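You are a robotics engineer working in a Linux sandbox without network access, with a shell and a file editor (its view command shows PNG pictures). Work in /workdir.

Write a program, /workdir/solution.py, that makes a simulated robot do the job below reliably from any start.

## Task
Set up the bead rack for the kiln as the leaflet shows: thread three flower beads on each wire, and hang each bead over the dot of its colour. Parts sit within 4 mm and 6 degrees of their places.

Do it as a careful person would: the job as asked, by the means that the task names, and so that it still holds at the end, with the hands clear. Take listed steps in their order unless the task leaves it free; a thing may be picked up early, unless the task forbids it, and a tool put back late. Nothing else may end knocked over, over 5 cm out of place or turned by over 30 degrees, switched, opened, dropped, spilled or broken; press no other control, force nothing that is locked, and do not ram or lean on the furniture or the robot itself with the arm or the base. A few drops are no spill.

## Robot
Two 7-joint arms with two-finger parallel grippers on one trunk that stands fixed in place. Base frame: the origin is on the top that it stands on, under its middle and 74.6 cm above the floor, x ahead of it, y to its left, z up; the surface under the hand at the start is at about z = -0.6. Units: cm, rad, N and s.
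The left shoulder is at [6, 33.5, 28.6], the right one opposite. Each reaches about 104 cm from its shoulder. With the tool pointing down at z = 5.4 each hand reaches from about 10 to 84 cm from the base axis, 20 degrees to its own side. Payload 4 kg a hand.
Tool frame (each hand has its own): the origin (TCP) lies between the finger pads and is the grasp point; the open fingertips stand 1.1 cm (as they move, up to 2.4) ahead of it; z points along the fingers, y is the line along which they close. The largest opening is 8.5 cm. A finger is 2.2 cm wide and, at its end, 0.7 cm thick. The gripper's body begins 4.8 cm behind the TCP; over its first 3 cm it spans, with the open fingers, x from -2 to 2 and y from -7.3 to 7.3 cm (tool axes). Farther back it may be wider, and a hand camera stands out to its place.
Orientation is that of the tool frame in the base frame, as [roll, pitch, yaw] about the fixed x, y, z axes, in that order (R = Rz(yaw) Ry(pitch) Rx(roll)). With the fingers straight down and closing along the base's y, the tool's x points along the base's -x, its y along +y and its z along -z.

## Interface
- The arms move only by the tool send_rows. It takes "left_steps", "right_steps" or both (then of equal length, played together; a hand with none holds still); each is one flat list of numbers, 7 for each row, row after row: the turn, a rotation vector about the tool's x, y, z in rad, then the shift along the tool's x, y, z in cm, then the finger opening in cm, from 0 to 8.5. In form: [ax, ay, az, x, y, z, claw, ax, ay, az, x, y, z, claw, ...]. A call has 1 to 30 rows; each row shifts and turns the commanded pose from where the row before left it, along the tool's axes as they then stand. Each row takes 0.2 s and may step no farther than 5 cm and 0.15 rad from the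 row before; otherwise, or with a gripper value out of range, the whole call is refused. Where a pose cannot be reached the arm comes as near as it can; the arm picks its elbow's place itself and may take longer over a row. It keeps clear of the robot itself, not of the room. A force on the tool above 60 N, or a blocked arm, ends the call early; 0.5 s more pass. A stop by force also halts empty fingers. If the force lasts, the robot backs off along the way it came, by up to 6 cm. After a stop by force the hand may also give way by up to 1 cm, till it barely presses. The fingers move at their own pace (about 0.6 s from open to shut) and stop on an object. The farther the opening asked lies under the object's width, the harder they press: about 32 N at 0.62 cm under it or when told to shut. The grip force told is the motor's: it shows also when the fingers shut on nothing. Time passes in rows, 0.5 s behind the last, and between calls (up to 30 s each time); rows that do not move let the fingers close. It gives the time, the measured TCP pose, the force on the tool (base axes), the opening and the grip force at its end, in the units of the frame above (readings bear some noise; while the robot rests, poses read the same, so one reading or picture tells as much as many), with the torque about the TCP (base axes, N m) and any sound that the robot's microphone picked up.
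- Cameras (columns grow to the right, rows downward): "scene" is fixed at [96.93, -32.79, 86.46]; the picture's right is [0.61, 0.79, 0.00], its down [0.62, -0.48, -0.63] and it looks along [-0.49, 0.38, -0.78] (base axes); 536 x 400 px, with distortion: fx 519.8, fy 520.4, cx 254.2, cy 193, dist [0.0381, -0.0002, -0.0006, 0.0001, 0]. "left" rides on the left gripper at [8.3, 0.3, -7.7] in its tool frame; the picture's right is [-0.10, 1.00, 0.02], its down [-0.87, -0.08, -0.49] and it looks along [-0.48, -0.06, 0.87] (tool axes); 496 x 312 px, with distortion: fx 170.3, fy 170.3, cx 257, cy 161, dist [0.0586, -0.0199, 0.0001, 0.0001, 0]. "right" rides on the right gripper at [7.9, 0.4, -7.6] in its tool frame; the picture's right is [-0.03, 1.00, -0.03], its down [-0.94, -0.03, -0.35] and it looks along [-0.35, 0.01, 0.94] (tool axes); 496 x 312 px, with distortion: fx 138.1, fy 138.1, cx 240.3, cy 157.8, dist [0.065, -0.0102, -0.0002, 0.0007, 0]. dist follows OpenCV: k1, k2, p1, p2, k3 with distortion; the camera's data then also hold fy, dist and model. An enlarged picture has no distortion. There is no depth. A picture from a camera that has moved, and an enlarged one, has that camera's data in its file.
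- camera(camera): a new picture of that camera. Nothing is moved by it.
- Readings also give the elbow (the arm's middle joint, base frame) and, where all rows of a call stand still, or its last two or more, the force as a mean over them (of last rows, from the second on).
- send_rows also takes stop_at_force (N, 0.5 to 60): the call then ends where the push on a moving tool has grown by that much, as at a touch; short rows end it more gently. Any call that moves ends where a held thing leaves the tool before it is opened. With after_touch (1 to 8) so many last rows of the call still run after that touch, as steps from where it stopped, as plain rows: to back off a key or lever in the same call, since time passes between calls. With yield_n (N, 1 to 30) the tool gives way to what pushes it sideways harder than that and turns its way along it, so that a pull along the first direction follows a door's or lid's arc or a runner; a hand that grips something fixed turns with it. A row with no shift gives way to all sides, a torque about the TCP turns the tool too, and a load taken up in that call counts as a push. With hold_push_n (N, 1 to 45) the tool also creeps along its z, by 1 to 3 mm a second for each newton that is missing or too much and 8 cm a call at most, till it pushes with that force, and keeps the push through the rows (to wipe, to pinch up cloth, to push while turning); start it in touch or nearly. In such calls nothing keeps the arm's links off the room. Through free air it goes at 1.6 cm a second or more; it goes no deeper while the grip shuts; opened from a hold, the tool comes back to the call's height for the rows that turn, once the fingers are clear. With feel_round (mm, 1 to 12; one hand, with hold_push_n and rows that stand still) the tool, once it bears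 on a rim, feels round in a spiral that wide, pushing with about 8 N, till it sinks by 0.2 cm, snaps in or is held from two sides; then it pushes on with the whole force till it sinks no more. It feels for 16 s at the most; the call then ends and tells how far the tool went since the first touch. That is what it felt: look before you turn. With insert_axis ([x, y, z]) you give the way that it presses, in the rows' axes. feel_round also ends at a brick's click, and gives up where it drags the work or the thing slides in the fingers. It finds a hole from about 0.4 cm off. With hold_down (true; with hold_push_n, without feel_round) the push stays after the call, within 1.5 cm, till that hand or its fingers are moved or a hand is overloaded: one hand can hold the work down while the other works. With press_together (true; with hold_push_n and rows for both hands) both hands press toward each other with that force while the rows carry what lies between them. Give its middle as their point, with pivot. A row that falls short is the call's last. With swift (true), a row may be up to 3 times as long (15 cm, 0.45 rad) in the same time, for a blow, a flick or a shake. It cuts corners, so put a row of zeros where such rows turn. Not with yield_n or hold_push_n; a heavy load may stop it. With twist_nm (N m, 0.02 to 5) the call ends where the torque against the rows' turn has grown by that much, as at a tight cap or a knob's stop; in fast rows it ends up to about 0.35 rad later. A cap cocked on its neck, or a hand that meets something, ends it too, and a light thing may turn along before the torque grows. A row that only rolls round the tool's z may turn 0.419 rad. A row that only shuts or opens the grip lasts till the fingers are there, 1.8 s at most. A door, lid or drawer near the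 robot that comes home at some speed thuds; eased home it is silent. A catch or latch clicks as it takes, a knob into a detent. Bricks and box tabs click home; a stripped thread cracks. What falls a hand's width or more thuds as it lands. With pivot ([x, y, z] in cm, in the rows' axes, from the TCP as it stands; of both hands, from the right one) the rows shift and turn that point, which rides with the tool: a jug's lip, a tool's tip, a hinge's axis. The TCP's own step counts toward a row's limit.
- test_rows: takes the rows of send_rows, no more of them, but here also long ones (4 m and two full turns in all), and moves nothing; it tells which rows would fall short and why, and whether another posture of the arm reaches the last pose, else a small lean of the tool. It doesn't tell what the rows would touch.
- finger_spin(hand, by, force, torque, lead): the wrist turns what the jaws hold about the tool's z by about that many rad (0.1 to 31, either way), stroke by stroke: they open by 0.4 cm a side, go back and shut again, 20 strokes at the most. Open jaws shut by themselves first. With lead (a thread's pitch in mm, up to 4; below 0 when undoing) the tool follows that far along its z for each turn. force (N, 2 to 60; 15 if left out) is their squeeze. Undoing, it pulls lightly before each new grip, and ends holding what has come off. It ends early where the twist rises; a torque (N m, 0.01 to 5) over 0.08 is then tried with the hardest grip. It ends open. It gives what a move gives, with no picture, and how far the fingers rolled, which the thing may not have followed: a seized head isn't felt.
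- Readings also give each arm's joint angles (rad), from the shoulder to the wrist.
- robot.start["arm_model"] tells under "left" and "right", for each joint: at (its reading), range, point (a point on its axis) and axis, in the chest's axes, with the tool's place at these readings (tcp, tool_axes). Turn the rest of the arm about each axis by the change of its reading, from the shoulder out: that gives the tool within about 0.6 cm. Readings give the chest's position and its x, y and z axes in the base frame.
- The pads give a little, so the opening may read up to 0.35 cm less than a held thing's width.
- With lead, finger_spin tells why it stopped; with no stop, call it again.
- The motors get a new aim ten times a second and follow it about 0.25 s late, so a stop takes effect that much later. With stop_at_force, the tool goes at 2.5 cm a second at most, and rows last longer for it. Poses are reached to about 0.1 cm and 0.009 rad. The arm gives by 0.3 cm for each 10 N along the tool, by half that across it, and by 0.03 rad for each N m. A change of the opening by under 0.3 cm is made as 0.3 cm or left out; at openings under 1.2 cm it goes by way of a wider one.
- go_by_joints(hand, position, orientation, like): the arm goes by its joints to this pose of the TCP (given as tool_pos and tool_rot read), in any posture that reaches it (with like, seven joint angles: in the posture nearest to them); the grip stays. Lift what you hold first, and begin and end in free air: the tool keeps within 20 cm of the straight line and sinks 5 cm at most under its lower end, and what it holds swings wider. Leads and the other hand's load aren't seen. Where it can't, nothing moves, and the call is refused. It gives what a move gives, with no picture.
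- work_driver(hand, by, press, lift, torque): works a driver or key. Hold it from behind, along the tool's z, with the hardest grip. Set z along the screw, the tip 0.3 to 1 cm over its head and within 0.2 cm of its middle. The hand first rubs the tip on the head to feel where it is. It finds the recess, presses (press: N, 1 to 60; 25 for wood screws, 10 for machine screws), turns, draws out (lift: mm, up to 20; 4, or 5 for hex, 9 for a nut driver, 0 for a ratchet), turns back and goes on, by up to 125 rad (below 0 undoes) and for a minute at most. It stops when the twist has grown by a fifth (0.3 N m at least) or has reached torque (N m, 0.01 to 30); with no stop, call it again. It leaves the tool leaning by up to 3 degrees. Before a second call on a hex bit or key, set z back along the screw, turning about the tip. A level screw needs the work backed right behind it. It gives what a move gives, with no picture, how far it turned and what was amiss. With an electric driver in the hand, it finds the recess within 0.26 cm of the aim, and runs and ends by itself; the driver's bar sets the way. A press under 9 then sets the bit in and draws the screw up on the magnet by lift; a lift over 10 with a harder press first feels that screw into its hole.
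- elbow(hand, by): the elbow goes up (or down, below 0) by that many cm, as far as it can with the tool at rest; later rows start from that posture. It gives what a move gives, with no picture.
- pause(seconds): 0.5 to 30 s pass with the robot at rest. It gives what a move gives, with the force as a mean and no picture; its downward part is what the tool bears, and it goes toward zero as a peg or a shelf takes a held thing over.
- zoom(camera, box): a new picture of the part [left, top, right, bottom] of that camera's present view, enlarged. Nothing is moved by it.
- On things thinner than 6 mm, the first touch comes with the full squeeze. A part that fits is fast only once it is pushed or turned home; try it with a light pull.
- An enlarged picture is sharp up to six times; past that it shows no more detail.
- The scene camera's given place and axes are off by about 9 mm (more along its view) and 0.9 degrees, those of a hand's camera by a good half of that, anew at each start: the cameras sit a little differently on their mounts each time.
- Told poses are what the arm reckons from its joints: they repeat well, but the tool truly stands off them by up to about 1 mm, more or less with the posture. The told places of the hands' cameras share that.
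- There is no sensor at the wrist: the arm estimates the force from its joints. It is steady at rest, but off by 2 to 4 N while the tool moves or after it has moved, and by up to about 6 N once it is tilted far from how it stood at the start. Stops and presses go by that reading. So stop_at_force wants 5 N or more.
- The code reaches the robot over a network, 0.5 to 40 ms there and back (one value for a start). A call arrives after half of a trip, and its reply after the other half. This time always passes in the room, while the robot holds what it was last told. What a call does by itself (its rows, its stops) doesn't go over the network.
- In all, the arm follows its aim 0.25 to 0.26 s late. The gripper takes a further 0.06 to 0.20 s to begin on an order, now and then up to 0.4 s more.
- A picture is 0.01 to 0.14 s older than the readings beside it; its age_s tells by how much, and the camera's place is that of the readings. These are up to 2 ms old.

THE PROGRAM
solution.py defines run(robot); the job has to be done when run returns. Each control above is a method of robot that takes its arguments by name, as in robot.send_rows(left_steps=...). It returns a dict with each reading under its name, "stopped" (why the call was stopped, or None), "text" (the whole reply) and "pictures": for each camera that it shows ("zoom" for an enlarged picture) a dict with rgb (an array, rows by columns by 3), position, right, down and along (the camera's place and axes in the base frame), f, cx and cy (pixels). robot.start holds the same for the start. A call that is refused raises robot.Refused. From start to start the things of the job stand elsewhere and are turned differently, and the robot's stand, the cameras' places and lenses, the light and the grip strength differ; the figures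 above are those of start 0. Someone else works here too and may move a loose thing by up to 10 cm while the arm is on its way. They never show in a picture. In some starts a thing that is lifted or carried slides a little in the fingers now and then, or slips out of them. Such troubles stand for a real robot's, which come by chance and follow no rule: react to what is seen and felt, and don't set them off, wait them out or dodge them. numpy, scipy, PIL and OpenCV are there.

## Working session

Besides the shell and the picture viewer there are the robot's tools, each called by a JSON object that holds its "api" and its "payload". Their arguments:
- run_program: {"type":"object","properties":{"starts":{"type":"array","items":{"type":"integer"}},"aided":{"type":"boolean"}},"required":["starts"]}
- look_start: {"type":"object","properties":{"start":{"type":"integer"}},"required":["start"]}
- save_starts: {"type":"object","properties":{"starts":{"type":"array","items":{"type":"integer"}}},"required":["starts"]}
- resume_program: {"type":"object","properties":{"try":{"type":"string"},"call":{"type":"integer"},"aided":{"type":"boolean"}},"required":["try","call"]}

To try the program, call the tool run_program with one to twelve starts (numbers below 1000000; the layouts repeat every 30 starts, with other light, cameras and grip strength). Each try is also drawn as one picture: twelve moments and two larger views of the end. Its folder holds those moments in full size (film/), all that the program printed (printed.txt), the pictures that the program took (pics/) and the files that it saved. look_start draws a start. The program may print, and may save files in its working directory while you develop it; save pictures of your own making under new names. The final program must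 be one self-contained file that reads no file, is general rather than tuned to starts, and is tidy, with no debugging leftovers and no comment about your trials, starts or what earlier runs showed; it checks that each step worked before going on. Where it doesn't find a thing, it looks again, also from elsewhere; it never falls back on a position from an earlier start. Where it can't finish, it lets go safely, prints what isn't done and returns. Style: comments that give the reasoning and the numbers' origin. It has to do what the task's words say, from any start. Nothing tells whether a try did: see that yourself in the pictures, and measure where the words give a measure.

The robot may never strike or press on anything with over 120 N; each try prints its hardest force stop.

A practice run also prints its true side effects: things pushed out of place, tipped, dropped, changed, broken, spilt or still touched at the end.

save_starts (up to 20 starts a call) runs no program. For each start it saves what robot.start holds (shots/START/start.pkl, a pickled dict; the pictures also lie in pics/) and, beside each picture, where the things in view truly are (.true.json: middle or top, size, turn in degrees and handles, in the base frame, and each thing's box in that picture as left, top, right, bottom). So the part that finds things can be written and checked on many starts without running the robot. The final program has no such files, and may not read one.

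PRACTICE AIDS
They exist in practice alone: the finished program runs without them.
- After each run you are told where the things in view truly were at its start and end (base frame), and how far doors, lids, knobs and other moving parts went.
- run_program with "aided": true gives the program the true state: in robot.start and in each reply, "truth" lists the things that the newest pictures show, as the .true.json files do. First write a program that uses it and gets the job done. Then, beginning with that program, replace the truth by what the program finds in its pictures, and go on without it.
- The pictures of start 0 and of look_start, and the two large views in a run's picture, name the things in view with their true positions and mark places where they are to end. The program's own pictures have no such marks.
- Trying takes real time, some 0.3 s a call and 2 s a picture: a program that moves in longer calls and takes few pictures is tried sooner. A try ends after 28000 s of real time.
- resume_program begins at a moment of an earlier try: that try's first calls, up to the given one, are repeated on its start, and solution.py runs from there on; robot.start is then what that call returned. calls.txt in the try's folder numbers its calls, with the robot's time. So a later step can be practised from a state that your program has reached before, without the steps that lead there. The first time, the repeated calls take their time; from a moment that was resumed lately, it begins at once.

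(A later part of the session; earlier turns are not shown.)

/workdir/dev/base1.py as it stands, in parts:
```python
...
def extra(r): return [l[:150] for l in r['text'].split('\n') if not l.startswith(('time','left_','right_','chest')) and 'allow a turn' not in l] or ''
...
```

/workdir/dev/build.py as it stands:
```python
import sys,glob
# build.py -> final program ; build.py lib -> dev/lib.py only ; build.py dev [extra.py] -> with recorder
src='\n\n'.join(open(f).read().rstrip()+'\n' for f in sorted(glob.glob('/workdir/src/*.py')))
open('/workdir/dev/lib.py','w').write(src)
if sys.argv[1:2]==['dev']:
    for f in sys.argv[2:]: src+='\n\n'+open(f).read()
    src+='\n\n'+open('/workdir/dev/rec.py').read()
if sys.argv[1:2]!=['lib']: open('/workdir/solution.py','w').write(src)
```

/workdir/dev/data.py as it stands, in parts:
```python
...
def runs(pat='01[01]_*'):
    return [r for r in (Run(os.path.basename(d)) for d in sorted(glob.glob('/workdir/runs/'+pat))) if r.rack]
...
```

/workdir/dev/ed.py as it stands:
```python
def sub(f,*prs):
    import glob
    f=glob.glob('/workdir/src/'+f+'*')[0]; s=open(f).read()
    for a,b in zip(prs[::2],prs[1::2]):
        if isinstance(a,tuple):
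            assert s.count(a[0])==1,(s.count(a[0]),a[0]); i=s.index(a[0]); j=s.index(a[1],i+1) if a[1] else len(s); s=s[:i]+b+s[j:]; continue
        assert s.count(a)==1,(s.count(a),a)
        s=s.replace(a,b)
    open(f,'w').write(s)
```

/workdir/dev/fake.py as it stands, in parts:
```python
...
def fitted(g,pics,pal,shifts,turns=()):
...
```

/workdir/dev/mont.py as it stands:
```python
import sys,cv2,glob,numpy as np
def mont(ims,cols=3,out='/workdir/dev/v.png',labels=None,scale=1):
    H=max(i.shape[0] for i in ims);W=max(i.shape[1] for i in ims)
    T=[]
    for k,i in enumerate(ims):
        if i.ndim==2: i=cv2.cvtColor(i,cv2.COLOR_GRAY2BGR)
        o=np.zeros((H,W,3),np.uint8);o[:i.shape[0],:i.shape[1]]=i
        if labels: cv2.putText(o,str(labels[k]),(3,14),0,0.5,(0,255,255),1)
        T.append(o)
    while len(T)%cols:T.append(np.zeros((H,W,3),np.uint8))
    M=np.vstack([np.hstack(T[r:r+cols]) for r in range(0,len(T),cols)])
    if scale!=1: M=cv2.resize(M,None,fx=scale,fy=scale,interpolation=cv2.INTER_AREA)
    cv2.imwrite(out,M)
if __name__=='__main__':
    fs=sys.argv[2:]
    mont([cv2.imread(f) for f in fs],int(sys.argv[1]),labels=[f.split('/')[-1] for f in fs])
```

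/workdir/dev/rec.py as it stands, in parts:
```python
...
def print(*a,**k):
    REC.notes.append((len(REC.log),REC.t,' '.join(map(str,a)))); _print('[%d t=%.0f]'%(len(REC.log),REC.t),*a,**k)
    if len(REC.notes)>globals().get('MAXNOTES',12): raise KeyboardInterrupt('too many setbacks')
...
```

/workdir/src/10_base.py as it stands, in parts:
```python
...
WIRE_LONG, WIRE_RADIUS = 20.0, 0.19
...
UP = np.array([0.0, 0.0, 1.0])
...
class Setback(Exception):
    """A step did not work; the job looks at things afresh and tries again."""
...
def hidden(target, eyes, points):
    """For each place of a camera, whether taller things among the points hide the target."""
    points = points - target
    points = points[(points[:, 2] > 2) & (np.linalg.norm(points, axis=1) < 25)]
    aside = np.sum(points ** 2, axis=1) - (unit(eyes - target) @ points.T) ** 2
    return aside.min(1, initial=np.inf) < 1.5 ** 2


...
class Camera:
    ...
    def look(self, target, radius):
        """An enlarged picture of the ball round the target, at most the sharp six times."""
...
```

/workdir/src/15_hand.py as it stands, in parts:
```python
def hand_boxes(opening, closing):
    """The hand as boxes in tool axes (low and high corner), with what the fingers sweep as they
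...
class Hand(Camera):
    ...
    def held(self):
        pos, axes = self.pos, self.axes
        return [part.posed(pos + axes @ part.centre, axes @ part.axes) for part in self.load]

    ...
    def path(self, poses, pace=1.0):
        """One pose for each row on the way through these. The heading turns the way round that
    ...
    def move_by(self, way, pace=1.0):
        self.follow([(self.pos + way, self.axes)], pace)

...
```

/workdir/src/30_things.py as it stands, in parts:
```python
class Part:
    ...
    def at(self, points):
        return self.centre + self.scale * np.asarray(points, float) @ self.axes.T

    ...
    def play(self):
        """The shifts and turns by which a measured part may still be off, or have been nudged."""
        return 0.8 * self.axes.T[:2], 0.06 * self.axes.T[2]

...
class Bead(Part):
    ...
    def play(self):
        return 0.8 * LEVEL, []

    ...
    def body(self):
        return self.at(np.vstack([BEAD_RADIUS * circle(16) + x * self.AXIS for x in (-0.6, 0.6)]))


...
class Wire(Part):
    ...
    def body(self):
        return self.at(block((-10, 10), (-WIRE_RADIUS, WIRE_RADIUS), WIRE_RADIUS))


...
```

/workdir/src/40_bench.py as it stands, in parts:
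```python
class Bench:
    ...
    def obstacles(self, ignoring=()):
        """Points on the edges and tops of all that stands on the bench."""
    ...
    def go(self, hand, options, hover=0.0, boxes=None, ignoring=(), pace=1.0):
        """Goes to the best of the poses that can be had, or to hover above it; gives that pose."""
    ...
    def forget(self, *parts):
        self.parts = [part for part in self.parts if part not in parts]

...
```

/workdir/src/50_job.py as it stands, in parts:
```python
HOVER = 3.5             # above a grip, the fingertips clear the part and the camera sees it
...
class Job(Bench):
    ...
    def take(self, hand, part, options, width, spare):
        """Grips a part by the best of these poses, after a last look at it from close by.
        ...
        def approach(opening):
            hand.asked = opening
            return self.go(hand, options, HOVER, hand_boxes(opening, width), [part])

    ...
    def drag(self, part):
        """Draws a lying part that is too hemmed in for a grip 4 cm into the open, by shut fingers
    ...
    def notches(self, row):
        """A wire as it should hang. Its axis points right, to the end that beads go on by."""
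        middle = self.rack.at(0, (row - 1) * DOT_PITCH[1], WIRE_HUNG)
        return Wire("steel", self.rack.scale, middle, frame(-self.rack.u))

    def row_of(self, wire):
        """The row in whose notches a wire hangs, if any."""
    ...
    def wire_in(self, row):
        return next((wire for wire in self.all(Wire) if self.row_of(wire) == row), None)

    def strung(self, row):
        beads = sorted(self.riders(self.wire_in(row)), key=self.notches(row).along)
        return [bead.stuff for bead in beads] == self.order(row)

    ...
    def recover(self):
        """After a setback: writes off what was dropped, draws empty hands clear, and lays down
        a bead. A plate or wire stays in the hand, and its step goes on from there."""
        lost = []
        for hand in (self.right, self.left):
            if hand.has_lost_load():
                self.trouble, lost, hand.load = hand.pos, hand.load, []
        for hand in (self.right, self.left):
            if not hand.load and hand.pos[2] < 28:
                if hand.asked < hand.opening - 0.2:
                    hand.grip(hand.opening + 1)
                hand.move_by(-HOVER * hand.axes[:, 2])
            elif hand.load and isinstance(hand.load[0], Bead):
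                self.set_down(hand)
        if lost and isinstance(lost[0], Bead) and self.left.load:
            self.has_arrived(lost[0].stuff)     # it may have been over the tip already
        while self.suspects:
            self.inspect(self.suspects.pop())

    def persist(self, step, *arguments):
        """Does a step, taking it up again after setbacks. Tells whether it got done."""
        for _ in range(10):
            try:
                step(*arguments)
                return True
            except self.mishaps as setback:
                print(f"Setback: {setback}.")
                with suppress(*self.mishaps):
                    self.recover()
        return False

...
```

```bash
cd /workdir/dev && cat > t.py <<'E'
from ed import sub
sub('50',
('        landmark = part.at(part.landmark)','        spin = seen.axes'),'''        def approach(opening):
            hand.asked = opening
            return self.go(hand, options, HOVER, hand_boxes(opening, width), [part])

        landmark = part.at(part.landmark)
        eyes = [pos + HOVER * UP + axes @ hand.mount[0] for _, pos, axes in options]
        blocked = hidden(landmark, np.reshape(eyes, (-1, 3)), self.obstacles([part]))
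        options = [(cost + 3 * blind, *pose) for (cost, *pose), blind in zip(options, blocked)]
        try:
            pos, axes = approach(width + spare)
        except NoWay:
            pos, axes = approach(width + 0.6)
        picture = hand.look(landmark, min(part.reach, 7) + 1.2)
        seen, riders = part.fitted([picture], self.palette, *part.play()), self.riders(part)
        # If it was just missed here and then found here again, it is only hidden from this side.
        confirmed = np.linalg.norm(self.trouble - part.centre) < 0.4
        self.trouble, self.suspects = part.centre, [part] * (part in self.parts)
        self.forget(part, *riders)
        if seen.match < part.sure_close:
            if not confirmed:
                raise Setback(f"a {part.name} is not where it was")
            seen = part
''',
'''            wire = self.wire_in(row)
            beads = sorted(''','''            if not self.strung(row):
                raise Setback("the beads hang in the wrong order")
            wire = self.wire_in(row)
            beads = sorted(''')
E
python3 t.py && grep -n "self.trouble = hand.pos" -B6 -A4 ../src/50_job.py; cat fake.py
```

```text
73-        return part.match > part.sure_close
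74-
75-    def release(self, hand, opening):
76-        """Opens the fingers and draws them clear. Gives the part as it was let go."""
77-        parts, hand.load = hand.held(), []
78-        self.parts += parts
79:        self.trouble = hand.pos
80-        hand.grip(opening)
81-        hand.move_by(HOVER * UP)
82-        return parts[0]
83-
"""Kinematic stand-in: checks planning on saved layouts. fake.py [-v] [-s SEED] [-p SLIPPROB] starts..."""
import sys,os,pickle,time,traceback
os.environ['OMP_NUM_THREADS']='1'; os.environ['OPENBLAS_NUM_THREADS']='1'
sys.path.insert(0,'/workdir/dev'); os.chdir('/workdir')
import lib
from lib import *
from lay import things
np.set_printoptions(precision=2,suppress=True,linewidth=200)
V='-v' in sys.argv
def stack():
    st=[x.name for x in traceback.extract_stack()[:-2]]
    return '>'.join(x for x in st[len(st)-st[::-1].index('run'):] if x not in('persist','send','make_row','string_row','follow','send_rows'))
def full(i):
    import glob
    for d in sorted(glob.glob(f'runs/0[1-9]*_start{i}/log.pkl'))[::-1]:
        L=pickle.load(open(d,'rb')); T=things(i)
        if L['start'].get('time',0)>1: continue
        for e in L['log'][:50]:
            for t in e.get('truth',[]):
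                if 'centre' in t and not any(t['name']==o['name'] and np.linalg.norm(np.subtract(t['centre'],o['centre']))<1 for o in T): T.append(t)
        if any('foot' in t['name'] for t in T): return T
class Fake:
    class Refused(Exception): pass
    def __init__(s,i,seed=0,slip=0):
        s.i=i; s.rng=np.random.default_rng(seed*100+i); s.slip=slip
        s.start=pickle.load(open(f'shots/{i}/start.pkl','rb')); s.R={k:v for k,v in s.start.items() if k!='pictures'}
        s.H={n:Hand(s,n,s.R) for n in('left','right')}; s.t=0; s.n=0; s.warn={}; s.near=(99,'')
        T=things(i); T=full(i) or T; foot=sorted([t for t in T if 'rack' in t['name'] and 'leaf' not in t['name']],key=lambda t:t['size'][0])[0]; bd='board' in foot['name']; sc=foot['size'][0]/(84 if bd else 21)
        s.rack=Rack([*foot['centre'][:2],foot['foot_top_z'][0]],np.radians(foot['yaw']),sc); s.P=[]; s.cups=[]
        if bd: s.rack.origin=s.rack.at(0,-2.5,1.2)
        cols=list(s.rng.permutation(COLOURS*3))
        for t in T:
            c=np.array(t['centre'],float); a=np.radians(t['yaw'])
            if 'plate' in t['name']: s.P.append(Plate('wood',sc,c,frame(level(a+np.pi/2))))
            elif 'wire' in t['name']: s.P.append(Wire('steel',sc,c,frame(level(a))))
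            elif 'flower' in t['name']:
                l=s.rack.local(c)[:2]-BOARD_MIDDLE; k=np.argmax(abs(l)-BOARD_HALF); out=np.sign(l[k])*[s.rack.u,s.rack.v][k]; tl=np.radians(t['tilt'])
                if t['foot_top_z'][1]-t['foot_top_z'][0]>2.5: tl=np.pi/2-tl if tl<0.6 else tl
                s.P.append(Bead(str(cols.pop()),sc,c,frame(np.cos(tl)*UP+np.sin(tl)*out)))
            elif 'rack' not in t['name'] and 'leaf' not in t['name']:
                s.cups.append(c+block(*[(-x/2,x/2) for x in t['size']],step=1)@turn(a*UP).T*[.85,.85,1])
        for g in(-8,-4,0):
            c=s.rack.at(27,g,1.75)
            if not any(isinstance(p,Wire) and np.linalg.norm(p.centre-c)<2 for p in s.P): s.P.append(Wire('steel',sc,c,frame(-s.rack.u))); s.note('made wire')
        for u in(-14,-26,-20):
            c=s.rack.at(u,-4,3.3); pl=[p for p in s.P if isinstance(p,Plate)]
            if len(pl)<2 and all(np.linalg.norm(p.centre-c)>6 for p in pl): s.P.append(Plate('wood',sc,c,frame(s.rack.v))); s.note('made plate')
        while cols: s.P.append(Bead(str(cols.pop()),sc,s.rack.at(-12+6*len(cols),14.5,.7),frame(UP)))
        for p in s.P: p.by=None; p.on=None
    def note(s,k): s.warn[k]=s.warn.get(k,0)+1
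    def ik(s,h,q,pos,axes):
        lo,hi=h.model['range'].T
        for _ in range(4):
            tcp,ta,pts,ja=h.links(q); J=np.hstack([np.cross(ja,tcp-pts)/100,ja]).T; m=np.r_[(pos-tcp)/100,rotation(axes@ta.T)]
            if np.linalg.norm(m)<3e-4: break
            q=np.clip(q+J.T@np.linalg.solve(J@J.T+1e-5*np.eye(6),m),lo,hi)
        return q,np.linalg.norm(m)<0.01,pts
    def put(s,h,pos,axes,q):
        s.R[h.name+'_tool_pos']=pos; s.R[h.name+'_tool_rot']=Rotation.from_matrix(axes).as_euler('xyz'); s.R[h.name+'_joint angles']=q
        for p in s.P:
            if p.by is h: p.centre=pos+axes@p.loc[0]; p.axes=axes@p.loc[1]
        for w in s.P:
            if isinstance(w,Wire) and w.by is h and abs(w.axis[2])>.6:
                sg=np.sign(w.axis[2]); g=(pos-w.centre)@w.axis; k=0
                for p in sorted([b for b in s.P if b.on is w],key=lambda b:sg*b.x):
                    if sg*(p.x-g)>0: p.x=g+sg*(1.1+(k+.5)*1.4*p.scale); k+=1
                    else:
                        e=w.at([-sg*10,0,0]); s.note('shed h%.0f'%(e[2]-s.floor(e))); p.on=None; p.axes=frame(UP); p.centre=e+sg*unit(w.axis*[1,1,0])*3.0*sum(b.on is w for b in s.P); p.centre[2]=s.floor(p.centre)+.7*p.scale
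        for p in s.P:
            if p.on and not p.by: p.centre=p.on.centre+p.x*p.on.axis-0.2*UP; p.axes=p.on.axes
    def reply(s,text='',stopped=None): s.n+=1; return dict(s.R,text=text,stopped=stopped,time=s.t)
    def test_rows(s,**kw): return s.send_rows(test=True,**kw)
    def send_rows(s,test=False,stop_at_force=None,**kw):
        if s.t>4000: raise KeyboardInterrupt
        n='left' if 'left_steps' in kw else 'right'; h=s.H[n]; o=s.H['left' if n=='right' else 'right']; pos,axes,q=h.pos,h.axes,h.joints; stopped=None; text=''
        rows=np.reshape(kw[n+'_steps'],(-1,7)); assert len(rows)<=30
        for r in rows:
            if not test: assert np.linalg.norm(r[:3])<=.15 and np.linalg.norm(r[3:6])<=5,r
            pos=pos+axes@r[3:6]; axes=axes@turn(r[:3]); q,ok,pts=s.ik(h,q,pos,axes)
            if not ok: text='would fall short' if test else 'out of reach'; break
            if test: continue
            if kw.get('hold_push_n'): min(s.P,key=lambda p:np.linalg.norm(p.centre+2*UP-h.pos)).centre+=pos-h.pos
            if stop_at_force and 'drag' in stack() and any(np.linalg.norm((p.centre-pos)[:2])<1.5 and p.body()[:,2].max()>pos[2]-2.37 for p in s.P): stopped='force'; break
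            s.t+=0.2; s.put(h,pos,axes,q); s.fingers(h,r[6]); held=[p for p in s.P if p.by is h]
            B=hand_boxes(h.opening,h.opening)
            def gap(P):
                l=((P-pos)@axes)[:,None]; return np.maximum(B[:,0]-l,l-B[:,1]).max(2).min()
            for p in s.P:
                if p.by is not h and not(p.by and isinstance(p,Wire) and 'thread' in stack()) and not(p.on and p.on.by is h) and np.linalg.norm(p.centre-pos)<22 and gap(p.body())<-0.12: s.note('hit %s %s'%(p.name,stack()))
            for c in s.cups:
                if np.linalg.norm(c.mean(0)-pos)<25 and gap(c)<0.5: s.note('CUP '+stack())
            if np.linalg.norm(o.pos-pos)<40:
                g=gap(o.pos+np.vstack([block(*b.T,step=2.5) for b in hand_boxes(o.opening,o.opening)])@o.axes.T)
                if g<s.near[0]: s.near=(float(round(g,1)),stack(),round(s.t))
            if abs(pts[:,1]).max()>56: s.note('wide '+stack())
            if held and stop_at_force and isinstance(held[0],Plate) and abs(s.rack.local(held[0].centre)[0])<10 and s.rack.local(held[0].centre)[2]<FOOT_TOP+3.3: stopped='force'; break
            if held and not held[0].on and s.rack.local(held[0].centre)[2]>6 and s.rng.random()<s.slip:
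                s.drop(held[0]); s.R[n+'_opening']=r[6]; stopped='the held thing left the tool'; s.note('slip '+held[0].name); break
        if not test:
            s.t+=.5
            if V: _print('%.0f'%s.t,n[0],stack(),len(rows),h.pos,'o%.1f'%h.opening,h.joints,text)
        return s.reply(text,stopped)
    def floor(s,c): return Bench.floor(type('B',(),dict(board=s.rack,rack=s.rack)),c)
    def drop(s,p):
        c0=p.centre.copy(); l=s.rack.local(c0)
        if isinstance(p,Wire) and l[2]<10 and abs(l[0])<1.5 and abs(l[1])<6 and abs(wrap(l[1],5))<.7: p.by=None; p.centre=s.rack.at(l[0],l[1]-wrap(l[1],5),WIRE_HUNG); return
        if isinstance(p,Bead) and any(isinstance(w,Wire) and w.carries(p) for w in s.P): return s.fingers(p.by,5)
        for k in range(200):
            p.centre=c0.copy(); s.drop1(p,1.5+.06*k); B=p.body()
            if np.ptp(s.floor(B))==0 and KDTree(np.vstack([q.body() for q in s.P if q is not p and q.on is not p and not q.by])[:,:2]).query(B[:,:2])[0].min()>.4 and s.rack.local(p.centre)[1]>-11: break
    def drop1(s,p,sg):
        p.by=None; c=p.centre+s.rng.normal(size=3)*sg; sc=p.scale; a=s.rng.uniform(0,7)
        if isinstance(p,Bead): p.on=None; p.axes=frame(UP); c[2]=s.floor(c)+.7*sc
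        if isinstance(p,Plate): p.__class__=FallenPlate; p.axes=frame(level(bearing(p.axis)+s.rng.normal()*.3+s.rng.choice([0,np.pi]))); p.centre=c; c[2]=s.floor(p.body()).max()+.7*sc
        if isinstance(p,Wire):
            p.axes=frame(level(bearing(p.axis)+s.rng.normal()*.3)); p.centre=c; c[2]=s.floor(p.body()).max()+(1.2 if any(b.on is p for b in s.P) else .19)*sc
        p.centre=c
    def fingers(s,h,ask):
        held=[p for p in s.P if p.by is h]; key=h.name+'_opening'
        if held and ask<=h.opening: return
        if held:
            p=held[0]; p.by=None
            if getattr(p,'also',None) not in(None,h): p.by=p.also; p.axes=frame(p.axis,p.axes[:,1]); p.__class__=Plate; p.loc=(p.centre-p.by.pos)@p.by.axes,p.by.axes.T@p.axes; p.also=None
            elif isinstance(p,Bead):
                w=[w for w in s.P if isinstance(w,Wire) and w.carries(p)]
                if w:
                    w=w[0]; p.x=w.along(p)
                    if w.by: sg=np.sign(w.axis[2]); p.x=(w.by.pos-w.centre)@w.axis+sg*(1.1+(sum(b.on is w for b in s.P)+.5)*1.4*p.scale)
                    p.on=w
                else: p.axes=frame(UP); p.centre[2]=s.floor(p.centre)+.7*p.scale
        elif ask<h.opening-.05:
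            for p in s.P:
                l=(p.body()-h.pos)@h.axes; k=(abs(l[:,0])<1.15)&(l[:,2]<fingertip(1))&(l[:,2]>-2)&(abs(l[:,1])<h.opening/2+.1)
                if k.sum()>3 and ask<np.ptp(l[k,1])+.05:
                    ask={Bead:2.8*p.scale,Wire:.36}.get(type(p),np.ptp(l[k,1]))
                    if p.by: p.also=h
                    else: p.by=h; p.loc=(p.centre-h.pos)@h.axes,h.axes.T@p.axes
                    break
        s.R[key]=ask
    def go_by_joints(s,hand,position,orientation,like):
        h=s.H[hand]; q=np.array(like); p0,a0,_,_=h.links(q); pos,axes=np.array(position),Rotation.from_euler('xyz',orientation).as_matrix()
        for k in np.linspace(0,1,20): q,ok,_=s.ik(h,q,p0+k*(pos-p0),turn(k*rotation(axes@a0.T))@a0)
        s.put(h,pos,axes,q); s.t+=3; return s.reply()
    def elbow(s,hand,by):
        h=s.H[hand]; q=h.joints
        for _ in range(4): q=h.nearer(q,h.pos,h.axes,True)[0]
        s.put(h,h.pos,h.axes,q); s.t+=1.2; return s.reply()
    def zoom(s,camera,box):
        L=s.start['pictures'][camera]; eye,ax=s.H[camera].told() if camera in s.H else told_pose(L); k=L['rgb'].shape[1]/(box[2]-box[0])/8
        return dict(s.reply(),pictures=dict(zoom=dict(rgb=L['rgb'][::8,::8],position=eye,right=ax[:,0],down=ax[:,1],along=ax[:,2],f=L['f']*k,cx=(L['cx']-box[0])*k,cy=(L['cy']-box[1])*k)))
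def fitted(g,pics,pal,shifts,turns=()):
    S=np.reshape(shifts,(-1,3)); best=g.posed(g.centre); d0=9e9
    for p in F.P:
        if type(p) is FallenPlate and p.by and type(g) is Plate: p=Plate('wood',p.scale,p.centre,frame(p.axis,p.axes[:,1]))
        if (type(g) is type(p) or not isinstance(g,Plate)) and p.stuff==g.stuff and all(q.shows(p.body()).mean()>.2 for q in pics):
            d=p.centre-g.centre; k=np.clip(np.linalg.lstsq(S.T,d,rcond=None)[0],-1,1)
            if np.linalg.norm(k@S-d)<.5 and (type(g) is not ThreadedBead or p.on) and np.linalg.norm(d)<d0:
                d0=np.linalg.norm(d); ax=p.axis*np.sign(p.axis@g.axis+1e-9); A=turn(swing(g.axis,ax))@g.axes if len(turns) else g.axes
                if isinstance(p,Plate):
                    if p.axes[:,2]@g.axes[:,2]<.5: continue
                    A=frame(ax,p.axes[:,2])
                best=g.posed(g.centre+k@S,A); best.match=.9-np.linalg.norm(k@S-d)
    return best
def spotter(cls):
    def f(pics,pal,board,rack): return [p.posed(p.centre+[.2,.1,0]) for p in F.P if isinstance(p,cls) and not p.by and F.rack.local(p.centre)[2]<(6 if cls is Plate else 4) and any(q.shows(p.body()).all() for q in pics)]
    return f
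def calibrate(s):
    s.board=s.rack=F.rack; s.palette=type('P',(),dict(pattern=[['pink','yellow','blue'],['yellow','blue','pink'],['blue','pink','yellow']])); s.park(s.left); s.park(s.right)
    global JOB; JOB=s
Part.fitted=fitted; Bench.calibrate=calibrate; Bench.check_foot=lambda s,*a:None
lib.spot_beads,lib.spot_plates,lib.spot_wires=map(spotter,(Bead,Plate,Wire))
_print=print
def say(*a):
    m=' '.join(a); F.said.append(m)
    if 'Setback' in m:
        tb=[x.name for x in traceback.extract_tb(sys.exc_info()[2])]; F.said[-1]=m[9:].replace('a part slipped out of the ','slip ').replace(' to where it is needed','')[:40]+'@'+'>'.join([x for x in tb[2:] if x not in('string_row','follow','send','approach')])
    if V: _print('***',F.said[-1])
    if len(F.said)>MAXN: raise KeyboardInterrupt
lib.print=say; MAXN=3
def one(i,seed=0,slip=0):
    global F
    F=Fake(i,seed,slip); F.said=[]; t=time.process_time()
    try: lib.run(F)
    except KeyboardInterrupt: pass
    except Exception: F.said.append(''.join(traceback.format_exc().splitlines(True)[-6:]))
    said=[]
    for m in F.said:
        if m not in said: said.append(m)
    return '%d t=%.0f cpu=%.0f near=%s %s %s'%(i,F.t,time.process_time()-t,F.near if F.near[0]<2.5 else F.near[0],' | '.join(said).replace('The rack is set up.','OK'),F.warn or '')
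if __name__=='__main__':
    A=[a for a in sys.argv[1:] if a!='-v']; o={}
    while A and A[0] in('-s','-p','-n'): o[A[0]]=float(A[1]); A=A[2:]
    MAXN=o.get('-n',3); S=[(int(a),int(o.get('-s',0)),o.get('-p',0)) for a in (A or range(30))]
    if len(S)==1: _print(one(*S[0]))
    else:
        from multiprocessing import Pool
        with Pool(2) as P:
            for r in [P.apply_async(one,a) for a in S]: _print(r.get(),flush=True)
```

```bash
cd /workdir && python3 dev/build.py lib && time python3 dev/fake.py 2>&1 | cut -c1-260
```

```text
0 t=529 cpu=16 near=4.5 OK 
1 t=520 cpu=12 near=3.0 OK 
2 t=602 cpu=14 near=2.8 OK 
3 t=533 cpu=14 near=3.0 OK 
4 t=527 cpu=11 near=3.2 OK 
5 t=568 cpu=11 near=(1.5, 'make_handy>take_bead>take>approach>go', 424) OK 
6 t=570 cpu=11 near=2.8 OK 
7 t=689 cpu=17 near=(2.4, 'make_handy>take_bead>take>approach>go', 507) OK 
8 t=524 cpu=11 near=(2.2, 'make_handy>set_down>inspect>look>go', 400) OK 
9 t=488 cpu=10 near=4.5 OK 
10 t=585 cpu=14 near=4.4 OK 
11 t=526 cpu=11 near=(1.1, 'make_handy>set_down>go', 396) OK 
12 t=586 cpu=14 near=(0.4, 'make_handy>set_down>go', 266) OK 
13 t=520 cpu=13 near=3.2 OK 
14 t=569 cpu=12 near=3.3 OK 
15 t=601 cpu=13 near=4.3 OK 
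16 t=595 cpu=12 near=(2.0, 'make_handy>set_down>inspect>look>go', 435) OK 
17 t=547 cpu=10 near=4.3 OK 
18 t=559 cpu=14 near=4.4 OK 
19 t=561 cpu=11 near=(2.4, 'make_handy>set_down>go', 426) OK 
20 t=496 cpu=9 near=2.8 OK 
21 t=499 cpu=9 near=3.9 OK 
22 t=501 cpu=9 near=(0.0, 'make_handy>set_down>go', 344) OK 
23 t=519 cpu=11 near=3.5 OK 
24 t=515 cpu=10 near=(2.2, 'make_handy>set_down>release>move_by', 390) OK 
25 t=527 cpu=10 near=(-0.2, 'make_handy>set_down>inspect>look>go', 256) OK 
26 t=510 cpu=10 near=3.5 OK 
27 t=516 cpu=10 near=4.4 OK 
28 t=539 cpu=17 near=4.0 OK 
29 t=509 cpu=12 near=2.5 OK 
real	3m1.300s
user	5m58.287s
sys	0m0.604s
```

```bash
cd /workdir/dev && cat > t.py <<'E'
from ed import sub
sub('15','''    def body(self):
        boxes = hand_boxes(self.opening, self.opening)
''','''    def body(self):
        """Points that fill the hand, and 1.5 cm more round its wrist."""
        boxes = hand_boxes(self.opening, self.opening)
        boxes[-1] += [[-1.5], [1.5]]
''')
E
python3 t.py && cd .. && python3 dev/build.py lib && time python3 dev/fake.py 5 11 12 22 25 7 2>&1 | cut -c1-260;  python3 dev/fake.py -s 3 -p 0.012 -n 14 0 1 2 3 7 8 10 14 15 16 2>&1 | cut -c1-700
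```

```text
5 t=566 cpu=11 near=(2.3, 'make_handy>take_bead>take>approach>go', 424) OK 
11 t=526 cpu=10 near=(1.1, 'make_handy>set_down>go', 396) OK 
12 t=588 cpu=12 near=(0.4, 'make_handy>set_down>go', 266) OK 
22 t=501 cpu=9 near=(0.0, 'make_handy>set_down>go', 344) OK 
25 t=525 cpu=11 near=3.0 OK 
7 t=690 cpu=16 near=3.6 OK 
0 t=1126 cpu=18 near=9.5 slip right hand.@lower_plate>feel | slip left hand.@hand_over>go | no plate is to be had.@take_plate | Not done: the right plate, the near wire, the middle wire, the far wire, the last check of the near wire, the last check of the middle wire {'slip plate': 2}
1 t=551 cpu=12 near=3.0 slip right hand.@thread>go | slip right hand.@thread>feel | slip left hand.@make_handy>set_down>go | OK {'slip bead': 4}
2 t=825 cpu=20 near=2.8 slip left hand.@make_handy>set_down>go | slip left hand.@offer_wire>go | slip right hand.@make_handy>set_down>go | slip right hand.@thread>feel | slip left hand.@hang_wire>go | OK {'slip bead': 4, 'slip wire': 8, 'hit wire recover>move_by': 1, 'hit bead hang_wire>release>grip': 1}
3 t=459 cpu=12 near=(1.5, 'seat_plate>hand_over>grip', 77) slip right hand.@lower_plate>go | slip right hand.@hand_over>go | slip left hand.@hang_wire>go | slip right hand.@thread>go | slip right hand.@thread>feel | the left hand finds no way.@take_wire>take>go {'slip plate': 2, 'slip wire': 1, 'slip bead': 2}
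7 t=581 cpu=27 near=2.5 slip right hand.@thread>go | slip right hand.@make_handy>set_down>go | slip left hand.@hang_wire>go | slip left hand.@take_wire>shed_beads>go | the right hand finds no way.@make_handy>drag>go | slip left hand.@take_wire>offer_wire>go | slip right hand.@thread>feel | Not done: the near wire, the middle wire, the far wire, the last check of the near wire, the last check of the middle wire {'slip bead': 6, 'slip wire': 3, 'shed h1': 3, 'hit wire recover>move_by': 1, 'hit wire withdraw>park': 1}
8 t=609 cpu=13 near=(1.0, 'make_handy>set_down>inspect>look>go', 307) slip right hand.@thread>go | slip right hand.@thread>feel | slip left hand.@hang_wire>go | slip left hand.@make_handy>set_down>go | slip left hand.@offer_wire>go | OK {'slip bead': 9, 'slip wire': 2, 'hit wire recover>move_by': 3, 'hit wire hang_wire>go>park': 1}
10 t=605 cpu=13 near=4.4 slip right hand.@thread>go | slip right hand.@thread>feel | slip left hand.@make_handy>set_down>go | OK {'slip bead': 4, 'hit wire recover>move_by': 1}
14 t=527 cpu=18 near=3.3 slip left hand.@offer_wire>go | slip right hand.@thread>feel | slip left hand.@hang_wire>go | the left hand finds no way.@take_wire>take>go | Not done: the middle wire, the far wire, the last check of the near wire, the last check of the middle wire {'slip wire': 7, 'slip bead': 1, 'hit wire recover>move_by': 1}
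15 t=742 cpu=16 near=3.8 slip right hand.@thread>feel | slip right hand.@thread>go | slip left hand.@make_handy>hang_wire>go | slip left hand.@take_wire>offer_wire>go | slip right hand.@make_handy>set_down>go | OK {'slip bead': 6, 'hit wire recover>move_by': 1, 'hit wire hang_wire>go>park': 1, 'slip wire': 2}
16 t=642 cpu=12 near=3.1 slip right hand.@thread>go | slip right hand.@thread>feel | slip left hand.@hang_wire>go | slip left hand.@take_wire>offer_wire>go | OK {'slip bead': 2, 'slip wire': 3}
real	0m39.192s
user	1m8.746s
sys	0m0.252s
```

```bash
cd /workdir && python3 dev/fake.py -v 22 | awk '$1>=325 && $1<=352' | cut -c1-170; cd dev; cat > t.py <<'E'
from data import *
import collections
for r in runs('01[6-9]_*')+runs('020_*'):
    n=[x[2].replace('Setback: ','').replace('a part slipped out of the ','slip ')[:28]+'@%d'%x[1] for x in r.extra.get('notes',[]) if 'Setback' in x[2]]
    if n: print(r.name,n[:5])
E
python3 t.py
```

```text
325 l space_row>measure_row>look>go 5 [47.36  4.16 19.8 ] o3.3 [ 0.82  0.56  0.35  1.48 -0.2   1.14  1.1 ] 
326 l space_row>slide>go 4 [47.58  1.96 11.23] o3.3 [ 0.83  0.7   0.32  1.53 -0.25  0.95  1.1 ] 
328 l space_row>slide>feel 5 [47.58  1.96  8.73] o3.3 [ 0.82  0.74  0.3   1.56 -0.26  0.89  1.11] 
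328 l space_row>slide>grip 1 [47.58  1.96  8.73] o2.7 [ 0.82  0.74  0.3   1.56 -0.26  0.89  1.11] 
329 l space_row>slide>move_by 1 [47.58  1.96  8.94] o2.7 [ 0.82  0.73  0.31  1.56 -0.26  0.89  1.11] 
330 l space_row>slide>feel 2 [47.55  2.96  8.94] o2.7 [ 0.81  0.72  0.3   1.58 -0.26  0.88  1.13] 
331 l space_row>slide>move_by 1 [47.55  2.96  8.84] o2.7 [ 0.81  0.72  0.3   1.58 -0.26  0.88  1.13] 
331 l space_row>slide>grip 1 [47.55  2.96  8.84] o3.3 [ 0.81  0.72  0.3   1.58 -0.26  0.88  1.13] 
332 l space_row>slide>move_by 1 [47.55  2.96 12.34] o3.3 [ 0.82  0.67  0.32  1.55 -0.24  0.96  1.11] 
333 l space_row>measure_row>look>go 4 [47.36  4.16 19.8 ] o3.3 [ 0.82  0.56  0.35  1.48 -0.2   1.14  1.1 ] 
337 l make_handy>take_bead>take>approach>go 14 [65.5  17.    5.77] o3.6 [ 0.55  1.02  0.65  1.16 -0.6   1.14  0.07] 
337 l make_handy>take_bead>take>settle 1 [65.5  17.    4.77] o3.6 [ 0.55  1.04  0.64  1.17 -0.61  1.12  0.07] 
339 l make_handy>take_bead>take>feel 6 [65.5  17.    2.27] o3.6 [ 0.55  1.07  0.63  1.18 -0.63  1.08  0.08] 
340 l make_handy>take_bead>take>grip 1 [65.5  17.    2.27] o2.7 [ 0.55  1.07  0.63  1.18 -0.63  1.08  0.08] 
341 l make_handy>set_down>go 6 [62.55  5.39 14.38] o2.7 [ 0.95  0.92  0.85  1.21 -0.49  1.1  -0.41] 
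345 l make_handy>set_down>go 9 [ 56.65 -17.84   4.81] o2.7 [ 1.25  1.36  0.65  0.63  0.12  1.26 -1.67] 
347 l make_handy>set_down>feel 6 [ 56.65 -17.84   3.31] o2.7 [ 1.25  1.38  0.65  0.63  0.12  1.24 -1.69] 
347 l make_handy>set_down>release>grip 1 [ 56.65 -17.84   3.31] o3.9 [ 1.25  1.38  0.65  0.63  0.12  1.24 -1.69] 
348 l make_handy>set_down>release>move_by 1 [ 56.65 -17.84   6.81] o3.9 [ 1.25  1.33  0.65  0.63  0.13  1.28 -1.65] 
350 l make_handy>set_down>inspect>look>go 9 [ 50.93 -16.95  13.8 ] o3.9 [ 0.92  1.04  0.29  0.71 -0.25  1.41 -1.29] 
352 l make_handy>set_down>inspect>look>go 6 [ 48.29 -21.6   13.8 ] o3.9 [ 0.96  1.11  0.2   0.54 -0.18  1.5  -0.89] 
016_start0 ['the bead does not go over th@421', 'the left hand finds no way t@521']
016_start4 ['the bead does not go over th@299', 'the bead does not go over th@343']
017_start1 ['slip right hand.@95', 'the right hand finds no way @107', 'the right hand finds no way @110']
017_start10 ['a bead is not where it was.@324', 'the fingers met something be@446', 'the fingers met something be@458']
019_start22 ['slip left hand.@309']
019_start23 ['a bead is not where it was.@179']
019_start7 ['the beads keep getting out o@576', 'the beads keep getting out o@935', 'the beads keep getting out o@1294']
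020_start60 ['a bead is not where it was.@399', 'a wire does not hang with it@486', 'the fingers met something be@680', 'a bead is not where it was.@867', 'the right hand finds no way @1026']
020_start65 ['the foot has been moved.@294', 'the foot has been moved.@485']
020_start66 ['the right hand could not rea@182']
020_start67 ['slip left hand.@91', 'the bead is not on the wire.@335', 'the right hand did not get t@382', 'the right hand did not get t@426', 'the right hand did not get t@431']
020_start68 ['slip right hand.@76', 'a wire does not hang with it@424', 'the bead is not on the wire.@633', 'a bead is missing.@746', 'a bead is missing.@883']
020_start72 ['a bead is not where it was.@364']
020_start74 ['a bead is not where it was.@580', 'a bead is not where it was.@592', 'a bead is not where it was.@603', 'a bead is not where it was.@615', 'a bead is not where it was.@626']
```

```bash
cd /workdir && sed -i 's/s.near=(float(round(g,1)),stack(),round(s.t))/s.near=(float(round(g,1)),stack(),round(s.t),pos.round(),o.pos.round())/' dev/fake.py && python3 dev/fake.py 22 12 11| cut -c1-250
```

```text
22 t=501 cpu=9 near=(0.0, 'make_handy>set_down>go', 344, array([ 57., -18.,  14.]), array([ 44., -40.,  31.])) OK 
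12 t=588 cpu=12 near=(0.4, 'make_handy>set_down>go', 266, array([ 47., -22.,  14.]), array([ 44., -40.,  31.])) OK 
11 t=526 cpu=9 near=(1.1, 'make_handy>set_down>go', 396, array([ 49., -23.,   8.]), array([ 44., -40.,  31.])) OK 
```

```bash
cd /workdir && sed -i 's/pos.round(),o.pos.round())/pos.round(),o.pos.round(),axes.round(1).tolist(),o.axes.round(1).tolist())/' dev/fake.py && python3 dev/fake.py 22| cut -c1-450
```

```text
22 t=501 cpu=9 near=(0.0, 'make_handy>set_down>go', 344, array([ 57., -18.,  14.]), array([ 44., -40.,  31.]), [[0.6, 0.5, 0.6], [0.4, -0.8, 0.4], [0.7, 0.0, -0.7]], [[1.0, -0.0, -0.0], [-0.0, -1.0, -0.0], [0.0, 0.0, -1.0]]) OK 
```

```bash
cd /workdir && sed -i 's/,axes.round(1).tolist(),o.axes.round(1).tolist())/)/' dev/fake.py && python3 - <<'E'
import sys; sys.path.insert(0,'dev')
from ed import sub
sub('50','''                hand.move_by(-HOVER * hand.axes[:, 2])
''','''                hand.move_by(-5.5 * hand.axes[:, 2])    # also off the tip of a wire
''')
s=open('dev/fake.py').read()
s=s.replace("s.rng.random()<s.slip:","s.rng.random()<s.slip and (not os.environ.get('ONCE') or held[0].name==os.environ['ONCE'] and not any('slip' in k for k in s.warn)):")
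s=s.replace("F.near if F.near[0]<2.5 else F.near[0]","F.near if F.near[0]<0 else F.near[0]")
s=s.replace("m=' '.join(a); F.said.append(m)","m=' '.join(a); F.said.append(m[:30])")
open('dev/fake.py','w').write(s)
E
python3 dev/build.py lib; ONCE=wire python3 dev/fake.py -s 1 -p 0.02 -n 5 2>&1 | cut -c1-300
```

```text
0 t=551 cpu=14 near=4.5 slip left hand.@offer_wire>go | OK {'slip wire': 1}
1 t=636 cpu=13 near=3.0 slip left hand.@hang_wire>go | OK {'slip wire': 1, 'shed h1': 3, 'hit bead make_handy>set_down>feel': 6, 'hit bead make_handy>set_down>release>grip': 1, 'hit bead take_bead>take>feel': 4, 'hit bead take_bead>take>grip': 2}
2 t=603 cpu=12 near=2.8 OK 
3 t=1083 cpu=19 near=3.0 slip left hand.@hang_wire>feel | a wire is nowhere to be seen.@next_wire {'slip wire': 1}
4 t=1834 cpu=30 near=3.2 slip left hand.@hang_wire>feel | a wire is nowhere to be seen.@next_wire {'slip wire': 1}
5 t=296 cpu=13 near=1.3 slip left hand.@offer_wire>go | the right hand finds no way.@make_handy>set_down>go | the right hand finds no way.@take_bead>take>go {'slip wire': 1}
6 t=1699 cpu=31 near=2.8 slip left hand.@hang_wire>feel | a wire is nowhere to be seen.@next_wire {'slip wire': 1}
7 t=713 cpu=15 near=3.6 slip left hand.@hang_wire>go | OK {'slip wire': 1}
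8 t=565 cpu=10 near=2.2 slip left hand.@hang_wire>go | OK {'slip wire': 1, 'hit bead hang_wire>release>grip': 1}
9 t=1738 cpu=32 near=4.5 slip left hand.@hang_wire>feel | a wire is nowhere to be seen.@next_wire {'slip wire': 1}
10 t=599 cpu=12 near=4.4 slip left hand.@offer_wire>go | OK {'slip wire': 1}
11 t=533 cpu=10 near=1.1 slip left hand.@offer_wire>go | OK {'slip wire': 1}
12 t=609 cpu=13 near=1.7 slip left hand.@hang_wire>go | OK {'slip wire': 1}
13 t=526 cpu=12 near=4.3 OK 
14 t=575 cpu=12 near=3.3 slip left hand.@offer_wire>go | OK {'slip wire': 1}
15 t=625 cpu=13 near=4.3 slip left hand.@hang_wire>go | OK {'slip wire': 1}
16 t=603 cpu=13 near=2.0 slip left hand.@offer_wire>go | OK {'slip wire': 1}
17 t=559 cpu=11 near=4.3 slip left hand.@offer_wire>go | OK {'slip wire': 1}
18 t=574 cpu=16 near=4.4 slip left hand.@offer_wire>go | OK {'slip wire': 1}
19 t=177 cpu=6 near=4.4 slip left hand.@hang_wire>go | the left hand finds no way.@take_wire>take>go {'slip wire': 1}
20 t=498 cpu=10 near=4.3 OK 
21 t=498 cpu=10 near=3.9 OK 
22 t=1750 cpu=35 near=0.0 slip left hand.@hang_wire>feel | a wire is nowhere to be seen.@next_wire {'slip wire': 1}
23 t=517 cpu=12 near=1.0 OK 
24 t=562 cpu=11 near=3.1 slip left hand.@hang_wire>go | OK {'slip wire': 1}
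25 t=540 cpu=11 near=3.0 slip left hand.@offer_wire>go | OK {'slip wire': 1}
26 t=539 cpu=11 near=3.5 slip left hand.@hang_wire>go | OK {'slip wire': 1}
27 t=542 cpu=11 near=4.4 slip left hand.@hang_wire>go | OK {'slip wire': 1}
28 t=542 cpu=14 near=4.0 slip left hand.@offer_wire>go | OK {'slip wire': 1}
29 t=1693 cpu=37 near=0.6 slip left hand.@hang_wire>feel | a wire is nowhere to be seen.@next_wire {'slip wire': 1}
```

```bash
cd /workdir && python3 - <<'E'
import sys; sys.path.insert(0,'dev')
from ed import sub
sub('50','''        while self.suspects:
''','''        if lost and isinstance(lost[0], Wire):      # it may have dropped into the notches
            self.suspects = [self.notches(row) for row in range(3) if not self.wire_in(row)]
        while self.suspects:
''','''        self.take(self.left, wire, grips, 2 * WIRE_RADIUS * wire.scale, 1.15)
''','''        try:
            self.take(self.left, wire, grips, 2 * WIRE_RADIUS * wire.scale, 1.15)
        except NoWay:
            if self.row_of(wire) is not None:
                raise
            self.drag(wire)
''')
E
python3 dev/build.py lib; ONCE=wire python3 dev/fake.py -s 1 -p 0.02 -n 5 3 4 5 19 22 29 2>&1 | cut -c1-400;  ONCE=wire python3 dev/fake.py -v -s 1 -p 0.02 -n 3 5 | grep -B12 -m1 -A3 "no way" | cut -c1-150
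```

```text
3 t=554 cpu=14 near=2.7 slip left hand.@hang_wire>feel | OK {'slip wire': 1}
4 t=548 cpu=10 near=3.2 slip left hand.@hang_wire>feel | OK {'slip wire': 1}
5 t=316 cpu=15 near=1.3 slip left hand.@offer_wire>go | the right hand finds no way.@make_handy>set_down>go | the right hand finds no way.@take_bead>take>go {'slip wire': 1}
19 t=187 cpu=6 near=4.4 slip left hand.@hang_wire>go | the left hand finds no way.@take_wire>drag>go {'slip wire': 1}
22 t=521 cpu=11 near=0.0 slip left hand.@hang_wire>feel | OK {'slip wire': 1}
29 t=516 cpu=11 near=2.5 slip left hand.@hang_wire>feel | OK {'slip wire': 1}
265 l space_row>slide>grip 1 [38.58 -5.16  8.7 ] o2.6 [ 1.04  0.7   0.29  1.63 -0.25  0.85  0.15] 
266 l space_row>slide>move_by 1 [38.58 -5.16  8.91] o2.6 [ 1.05  0.7   0.3   1.62 -0.25  0.85  0.15] 
267 l space_row>slide>feel 2 [37.9  -4.45  8.91] o2.6 [ 1.05  0.68  0.3   1.66 -0.25  0.83  0.15] 
268 l space_row>slide>move_by 1 [37.9  -4.45  8.81] o2.6 [ 1.05  0.69  0.29  1.66 -0.25  0.83  0.16] 
268 l space_row>slide>grip 1 [37.9  -4.45  8.81] o3.3 [ 1.05  0.69  0.29  1.66 -0.25  0.83  0.16] 
269 l space_row>slide>move_by 1 [37.9  -4.45 12.31] o3.3 [ 1.06  0.63  0.31  1.63 -0.23  0.92  0.14] 
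271 l space_row>measure_row>look>go 10 [34.44 -9.26 13.8 ] o3.3 [ 1.33  0.68  0.59  1.55 -0.42  1.04 -0.87] 
275 l make_handy>take_bead>take>approach>go>park 14 [44.02 39.98 31.  ] o3.3 [ 0.5   0.24  0.87  1.65 -0.19  1.34  0.4 ] 
282 r make_handy>take_bead>take>approach>go 20 [28.7  29.1   6.33] o3.6 [ 0.99  1.16 -0.68  0.86  0.64  1.29  0.04] 
283 r make_handy>take_bead>take>settle 1 [28.7  29.1   5.33] o3.6 [ 0.99  1.17 -0.68  0.87  0.65  1.27  0.04] 
284 r make_handy>take_bead>take>feel 5 [28.7  29.1   2.83] o3.6 [ 0.99  1.2  -0.67  0.88  0.66  1.23  0.03] 
285 r make_handy>take_bead>take>grip 1 [28.7  29.1   2.83] o2.6 [ 0.99  1.2  -0.67  0.88  0.66  1.23  0.03] 
*** the right hand finds no way.@make_handy>set_down>go
289 l make_handy>take_bead>take>approach>go 19 [ 76.63 -20.94   6.46] o3.6 [ 0.67  1.25 -0.04  0.71  0.25  0.5  -0.31] 
290 l make_handy>take_bead>take>settle 1 [ 76.63 -20.94   5.46] o3.6 [ 0.67  1.26 -0.04  0.71  0.25  0.49 -0.31] 
292 l make_handy>take_bead>take>feel 5 [ 76.63 -20.94   2.96] o3.6 [ 0.67  1.3  -0.03  0.71  0.25  0.45 -0.32] 
```

```bash
cd /workdir && cat dev/why.py | head -40
```

```text
# why.py START [nth NoWay] [seed slip]: reasons for a NoWay in the stand-in
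import sys; sys.path.insert(0,'dev')
import fake; from fake import *
og=Bench.go; A=[a for a in sys.argv[1:] if a!='-v']; want=A[1] if len(A)>1 else ''
def go(s,hand,options,hover=0.0,boxes=None,ignoring=(),*a,**k):
    try: return og(s,hand,options,hover,boxes,ignoring,*a,**k)
    except NoWay:
        st='>'.join(x.name for x in traceback.extract_stack()[3:])
        if want not in st: raise
        pts=s.obstacles(hand,ignoring); B=hand_boxes(hand.asked,hand.asked) if boxes is None else boxes
        O=sorted(options,key=lambda o:o[0]); R=[o for o in O if hand.reaches(*o[1:])]; C=[o for o in R if s.clearance(B,*o[1:],pts)>.1]
        print(st,hand.name,hand.pos,hand.joints,'options',len(O),'reach',len(R),'clear',len(C),'first',O and (O[0][1],s.board.local(O[0][1])))
        for c,pos,axes in (C or R or O)[:: max(1,len(C or R or O)//4)][:4]:
            q=hand.joints; path=hand.path([(np.r_[hand.pos[:2],max(14,hand.pos[2])],hand.axes),(np.r_[pos[:2],max(14,pos[2])],axes),(pos,axes)]); Q=[]
            for p,a in path: q,ok,P=fake.F.ik(hand,q,p,a); Q.append(q)
            l=((pts-pos)@axes)[:,None]; g=np.maximum(B[:,0]-l,l-B[:,1]).max(2); i,j=np.unravel_index(g.argmin(),g.shape)
            print('  ',pos,'z',axes[:,2],'hd %.1f'%bearing(axes[:,0]),'gap %.1f'%s.clearance(B,pos,axes,pts),'box',j,s.board.local(pts[i]),'qmax',np.abs(Q).max(0),'y',P[3:,1],ok,hand.rehearse(path)[1])
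            cf=hand.can_follow; got=[]
            hand.can_follow=lambda p:(got.append((hand.rehearse(p)[1],cf(p))),False)[1]; s.route(hand,pos+hover*UP,axes,pts,[(pos,axes)]); del hand.can_follow; print('      rehearse,test',np.array(got,int).tolist())
        raise KeyboardInterrupt
Bench.go=go
fake.MAXN=20; print(one(int(A[0]),*map(eval,A[2:])))
```

```bash
cd /workdir && sed -i 's/s.obstacles(hand,ignoring)/s.surroundings(hand,ignoring)/' dev/why.py && ONCE=wire python3 dev/why.py 5 set_down 1 0.02 | cut -c1-250;  ONCE=wire python3 dev/why.py 19 take_wire 1 0.02 | cut -c1-250
```

```text
persist>make_row>string_row>make_handy>set_down>go right [28.7  29.1   2.83] [ 0.99  1.2  -0.67  0.88  0.66  1.23  0.03] options 1045 reach 903 clear 728 first (array([ 60.18, -11.25,   2.98]), array([-17.  ,   7.  ,   2.85]))
   [ 60.18 -11.25   2.98] z [ 0.  0. -1.] hd 0.2 gap 1.9 box 5 [-9.4  7.2  2.6] qmax [1.01 1.16 0.7  1.3  0.64 1.44 0.44] y [-27.99 -16.72 -11.25 -11.24] True True
      rehearse,test []
   [ 58.01 -21.21   2.98] z [ 0.  0. -1.] hd -1.3 gap 2.0 box 7 [-10.    -4.81   7.38] qmax [1.01 1.16 0.7  1.53 0.64 1.44 1.61] y [-28.   -23.31 -21.22 -21.21] True True
      rehearse,test []
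   [ 68.11 -15.38   2.98] z [ 0.  0. -1.] hd 1.8 gap 0.5 box 1 [-29.31  12.29   1.3 ] qmax [1.01 1.19 0.81 1.2  0.76 1.44 1.21] y [-33.85 -21.47 -15.4  -15.39] True True
      rehearse,test []
   [34.71 19.21  2.98] z [ 0.  0. -1.] hd -2.9 gap 2.0 box 5 [20.   2.   2.6] qmax [1.01 1.19 1.06 1.23 0.97 1.44 1.81] y [-10.18   9.35  19.2   19.2 ] True True
      rehearse,test [[1, 1], [1, 1]]
5 t=285 cpu=7 near=2.9 slip left hand.@offer_wire>go>go {'slip wire': 1}
persist>make_row>string_row>take_wire>take>approach>go left [50.54 22.22 13.9 ] [ 0.    0.68 -0.02  1.54 -0.34  1.18  2.34] options 882 reach 441 clear 0 first (array([46.79, 14.67,  3.28]), array([12.71, -1.45,  3.11]))
   [46.79 14.67  3.28] z [-0. -0. -1.] hd -0.2 gap -1.0 box 2 [ 8.7  -0.7   5.56] qmax [0.85 0.75 0.64 1.86 0.56 1.18 2.34] y [13.53 14.12 14.68 14.67] True True
      rehearse,test [[1, 1], [1, 1], [1, 1]]
   [45.9  14.82  3.11] z [-0.43  0.07 -0.9 ] hd -0.2 gap -1.0 box 6 [7.3 0.7 8.2] qmax [0.67 1.01 0.59 1.54 0.49 1.55 2.34] y [11.84 12.19 12.62 13.81] True True
      rehearse,test [[1, 1], [1, 1], [1, 1]]
   [51.15 13.95  3.21] z [-0.29  0.05 -0.96] hd -0.2 gap -1.0 box 2 [8.7  4.9  6.88] qmax [0.66 0.99 0.6  1.54 0.51 1.46 2.34] y [12.2  12.2  12.46 13.26] True True
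      rehearse,test [[1, 1], [1, 1], [1, 1]]
   [51.7  13.86  3.44] z [ 0.29 -0.05 -0.96] hd -0.2 gap -1.0 box 2 [8.7  3.5  6.22] qmax [0.92 0.71 0.67 2.   0.74 1.18 2.34] y [15.64 15.28 15.36 14.54] True True
      rehearse,test [[1, 1], [1, 1], [1, 1]]
19 t=185 cpu=5 near=4.4 slip left hand.@hang_wire>go>go {'slip wire': 1}
```

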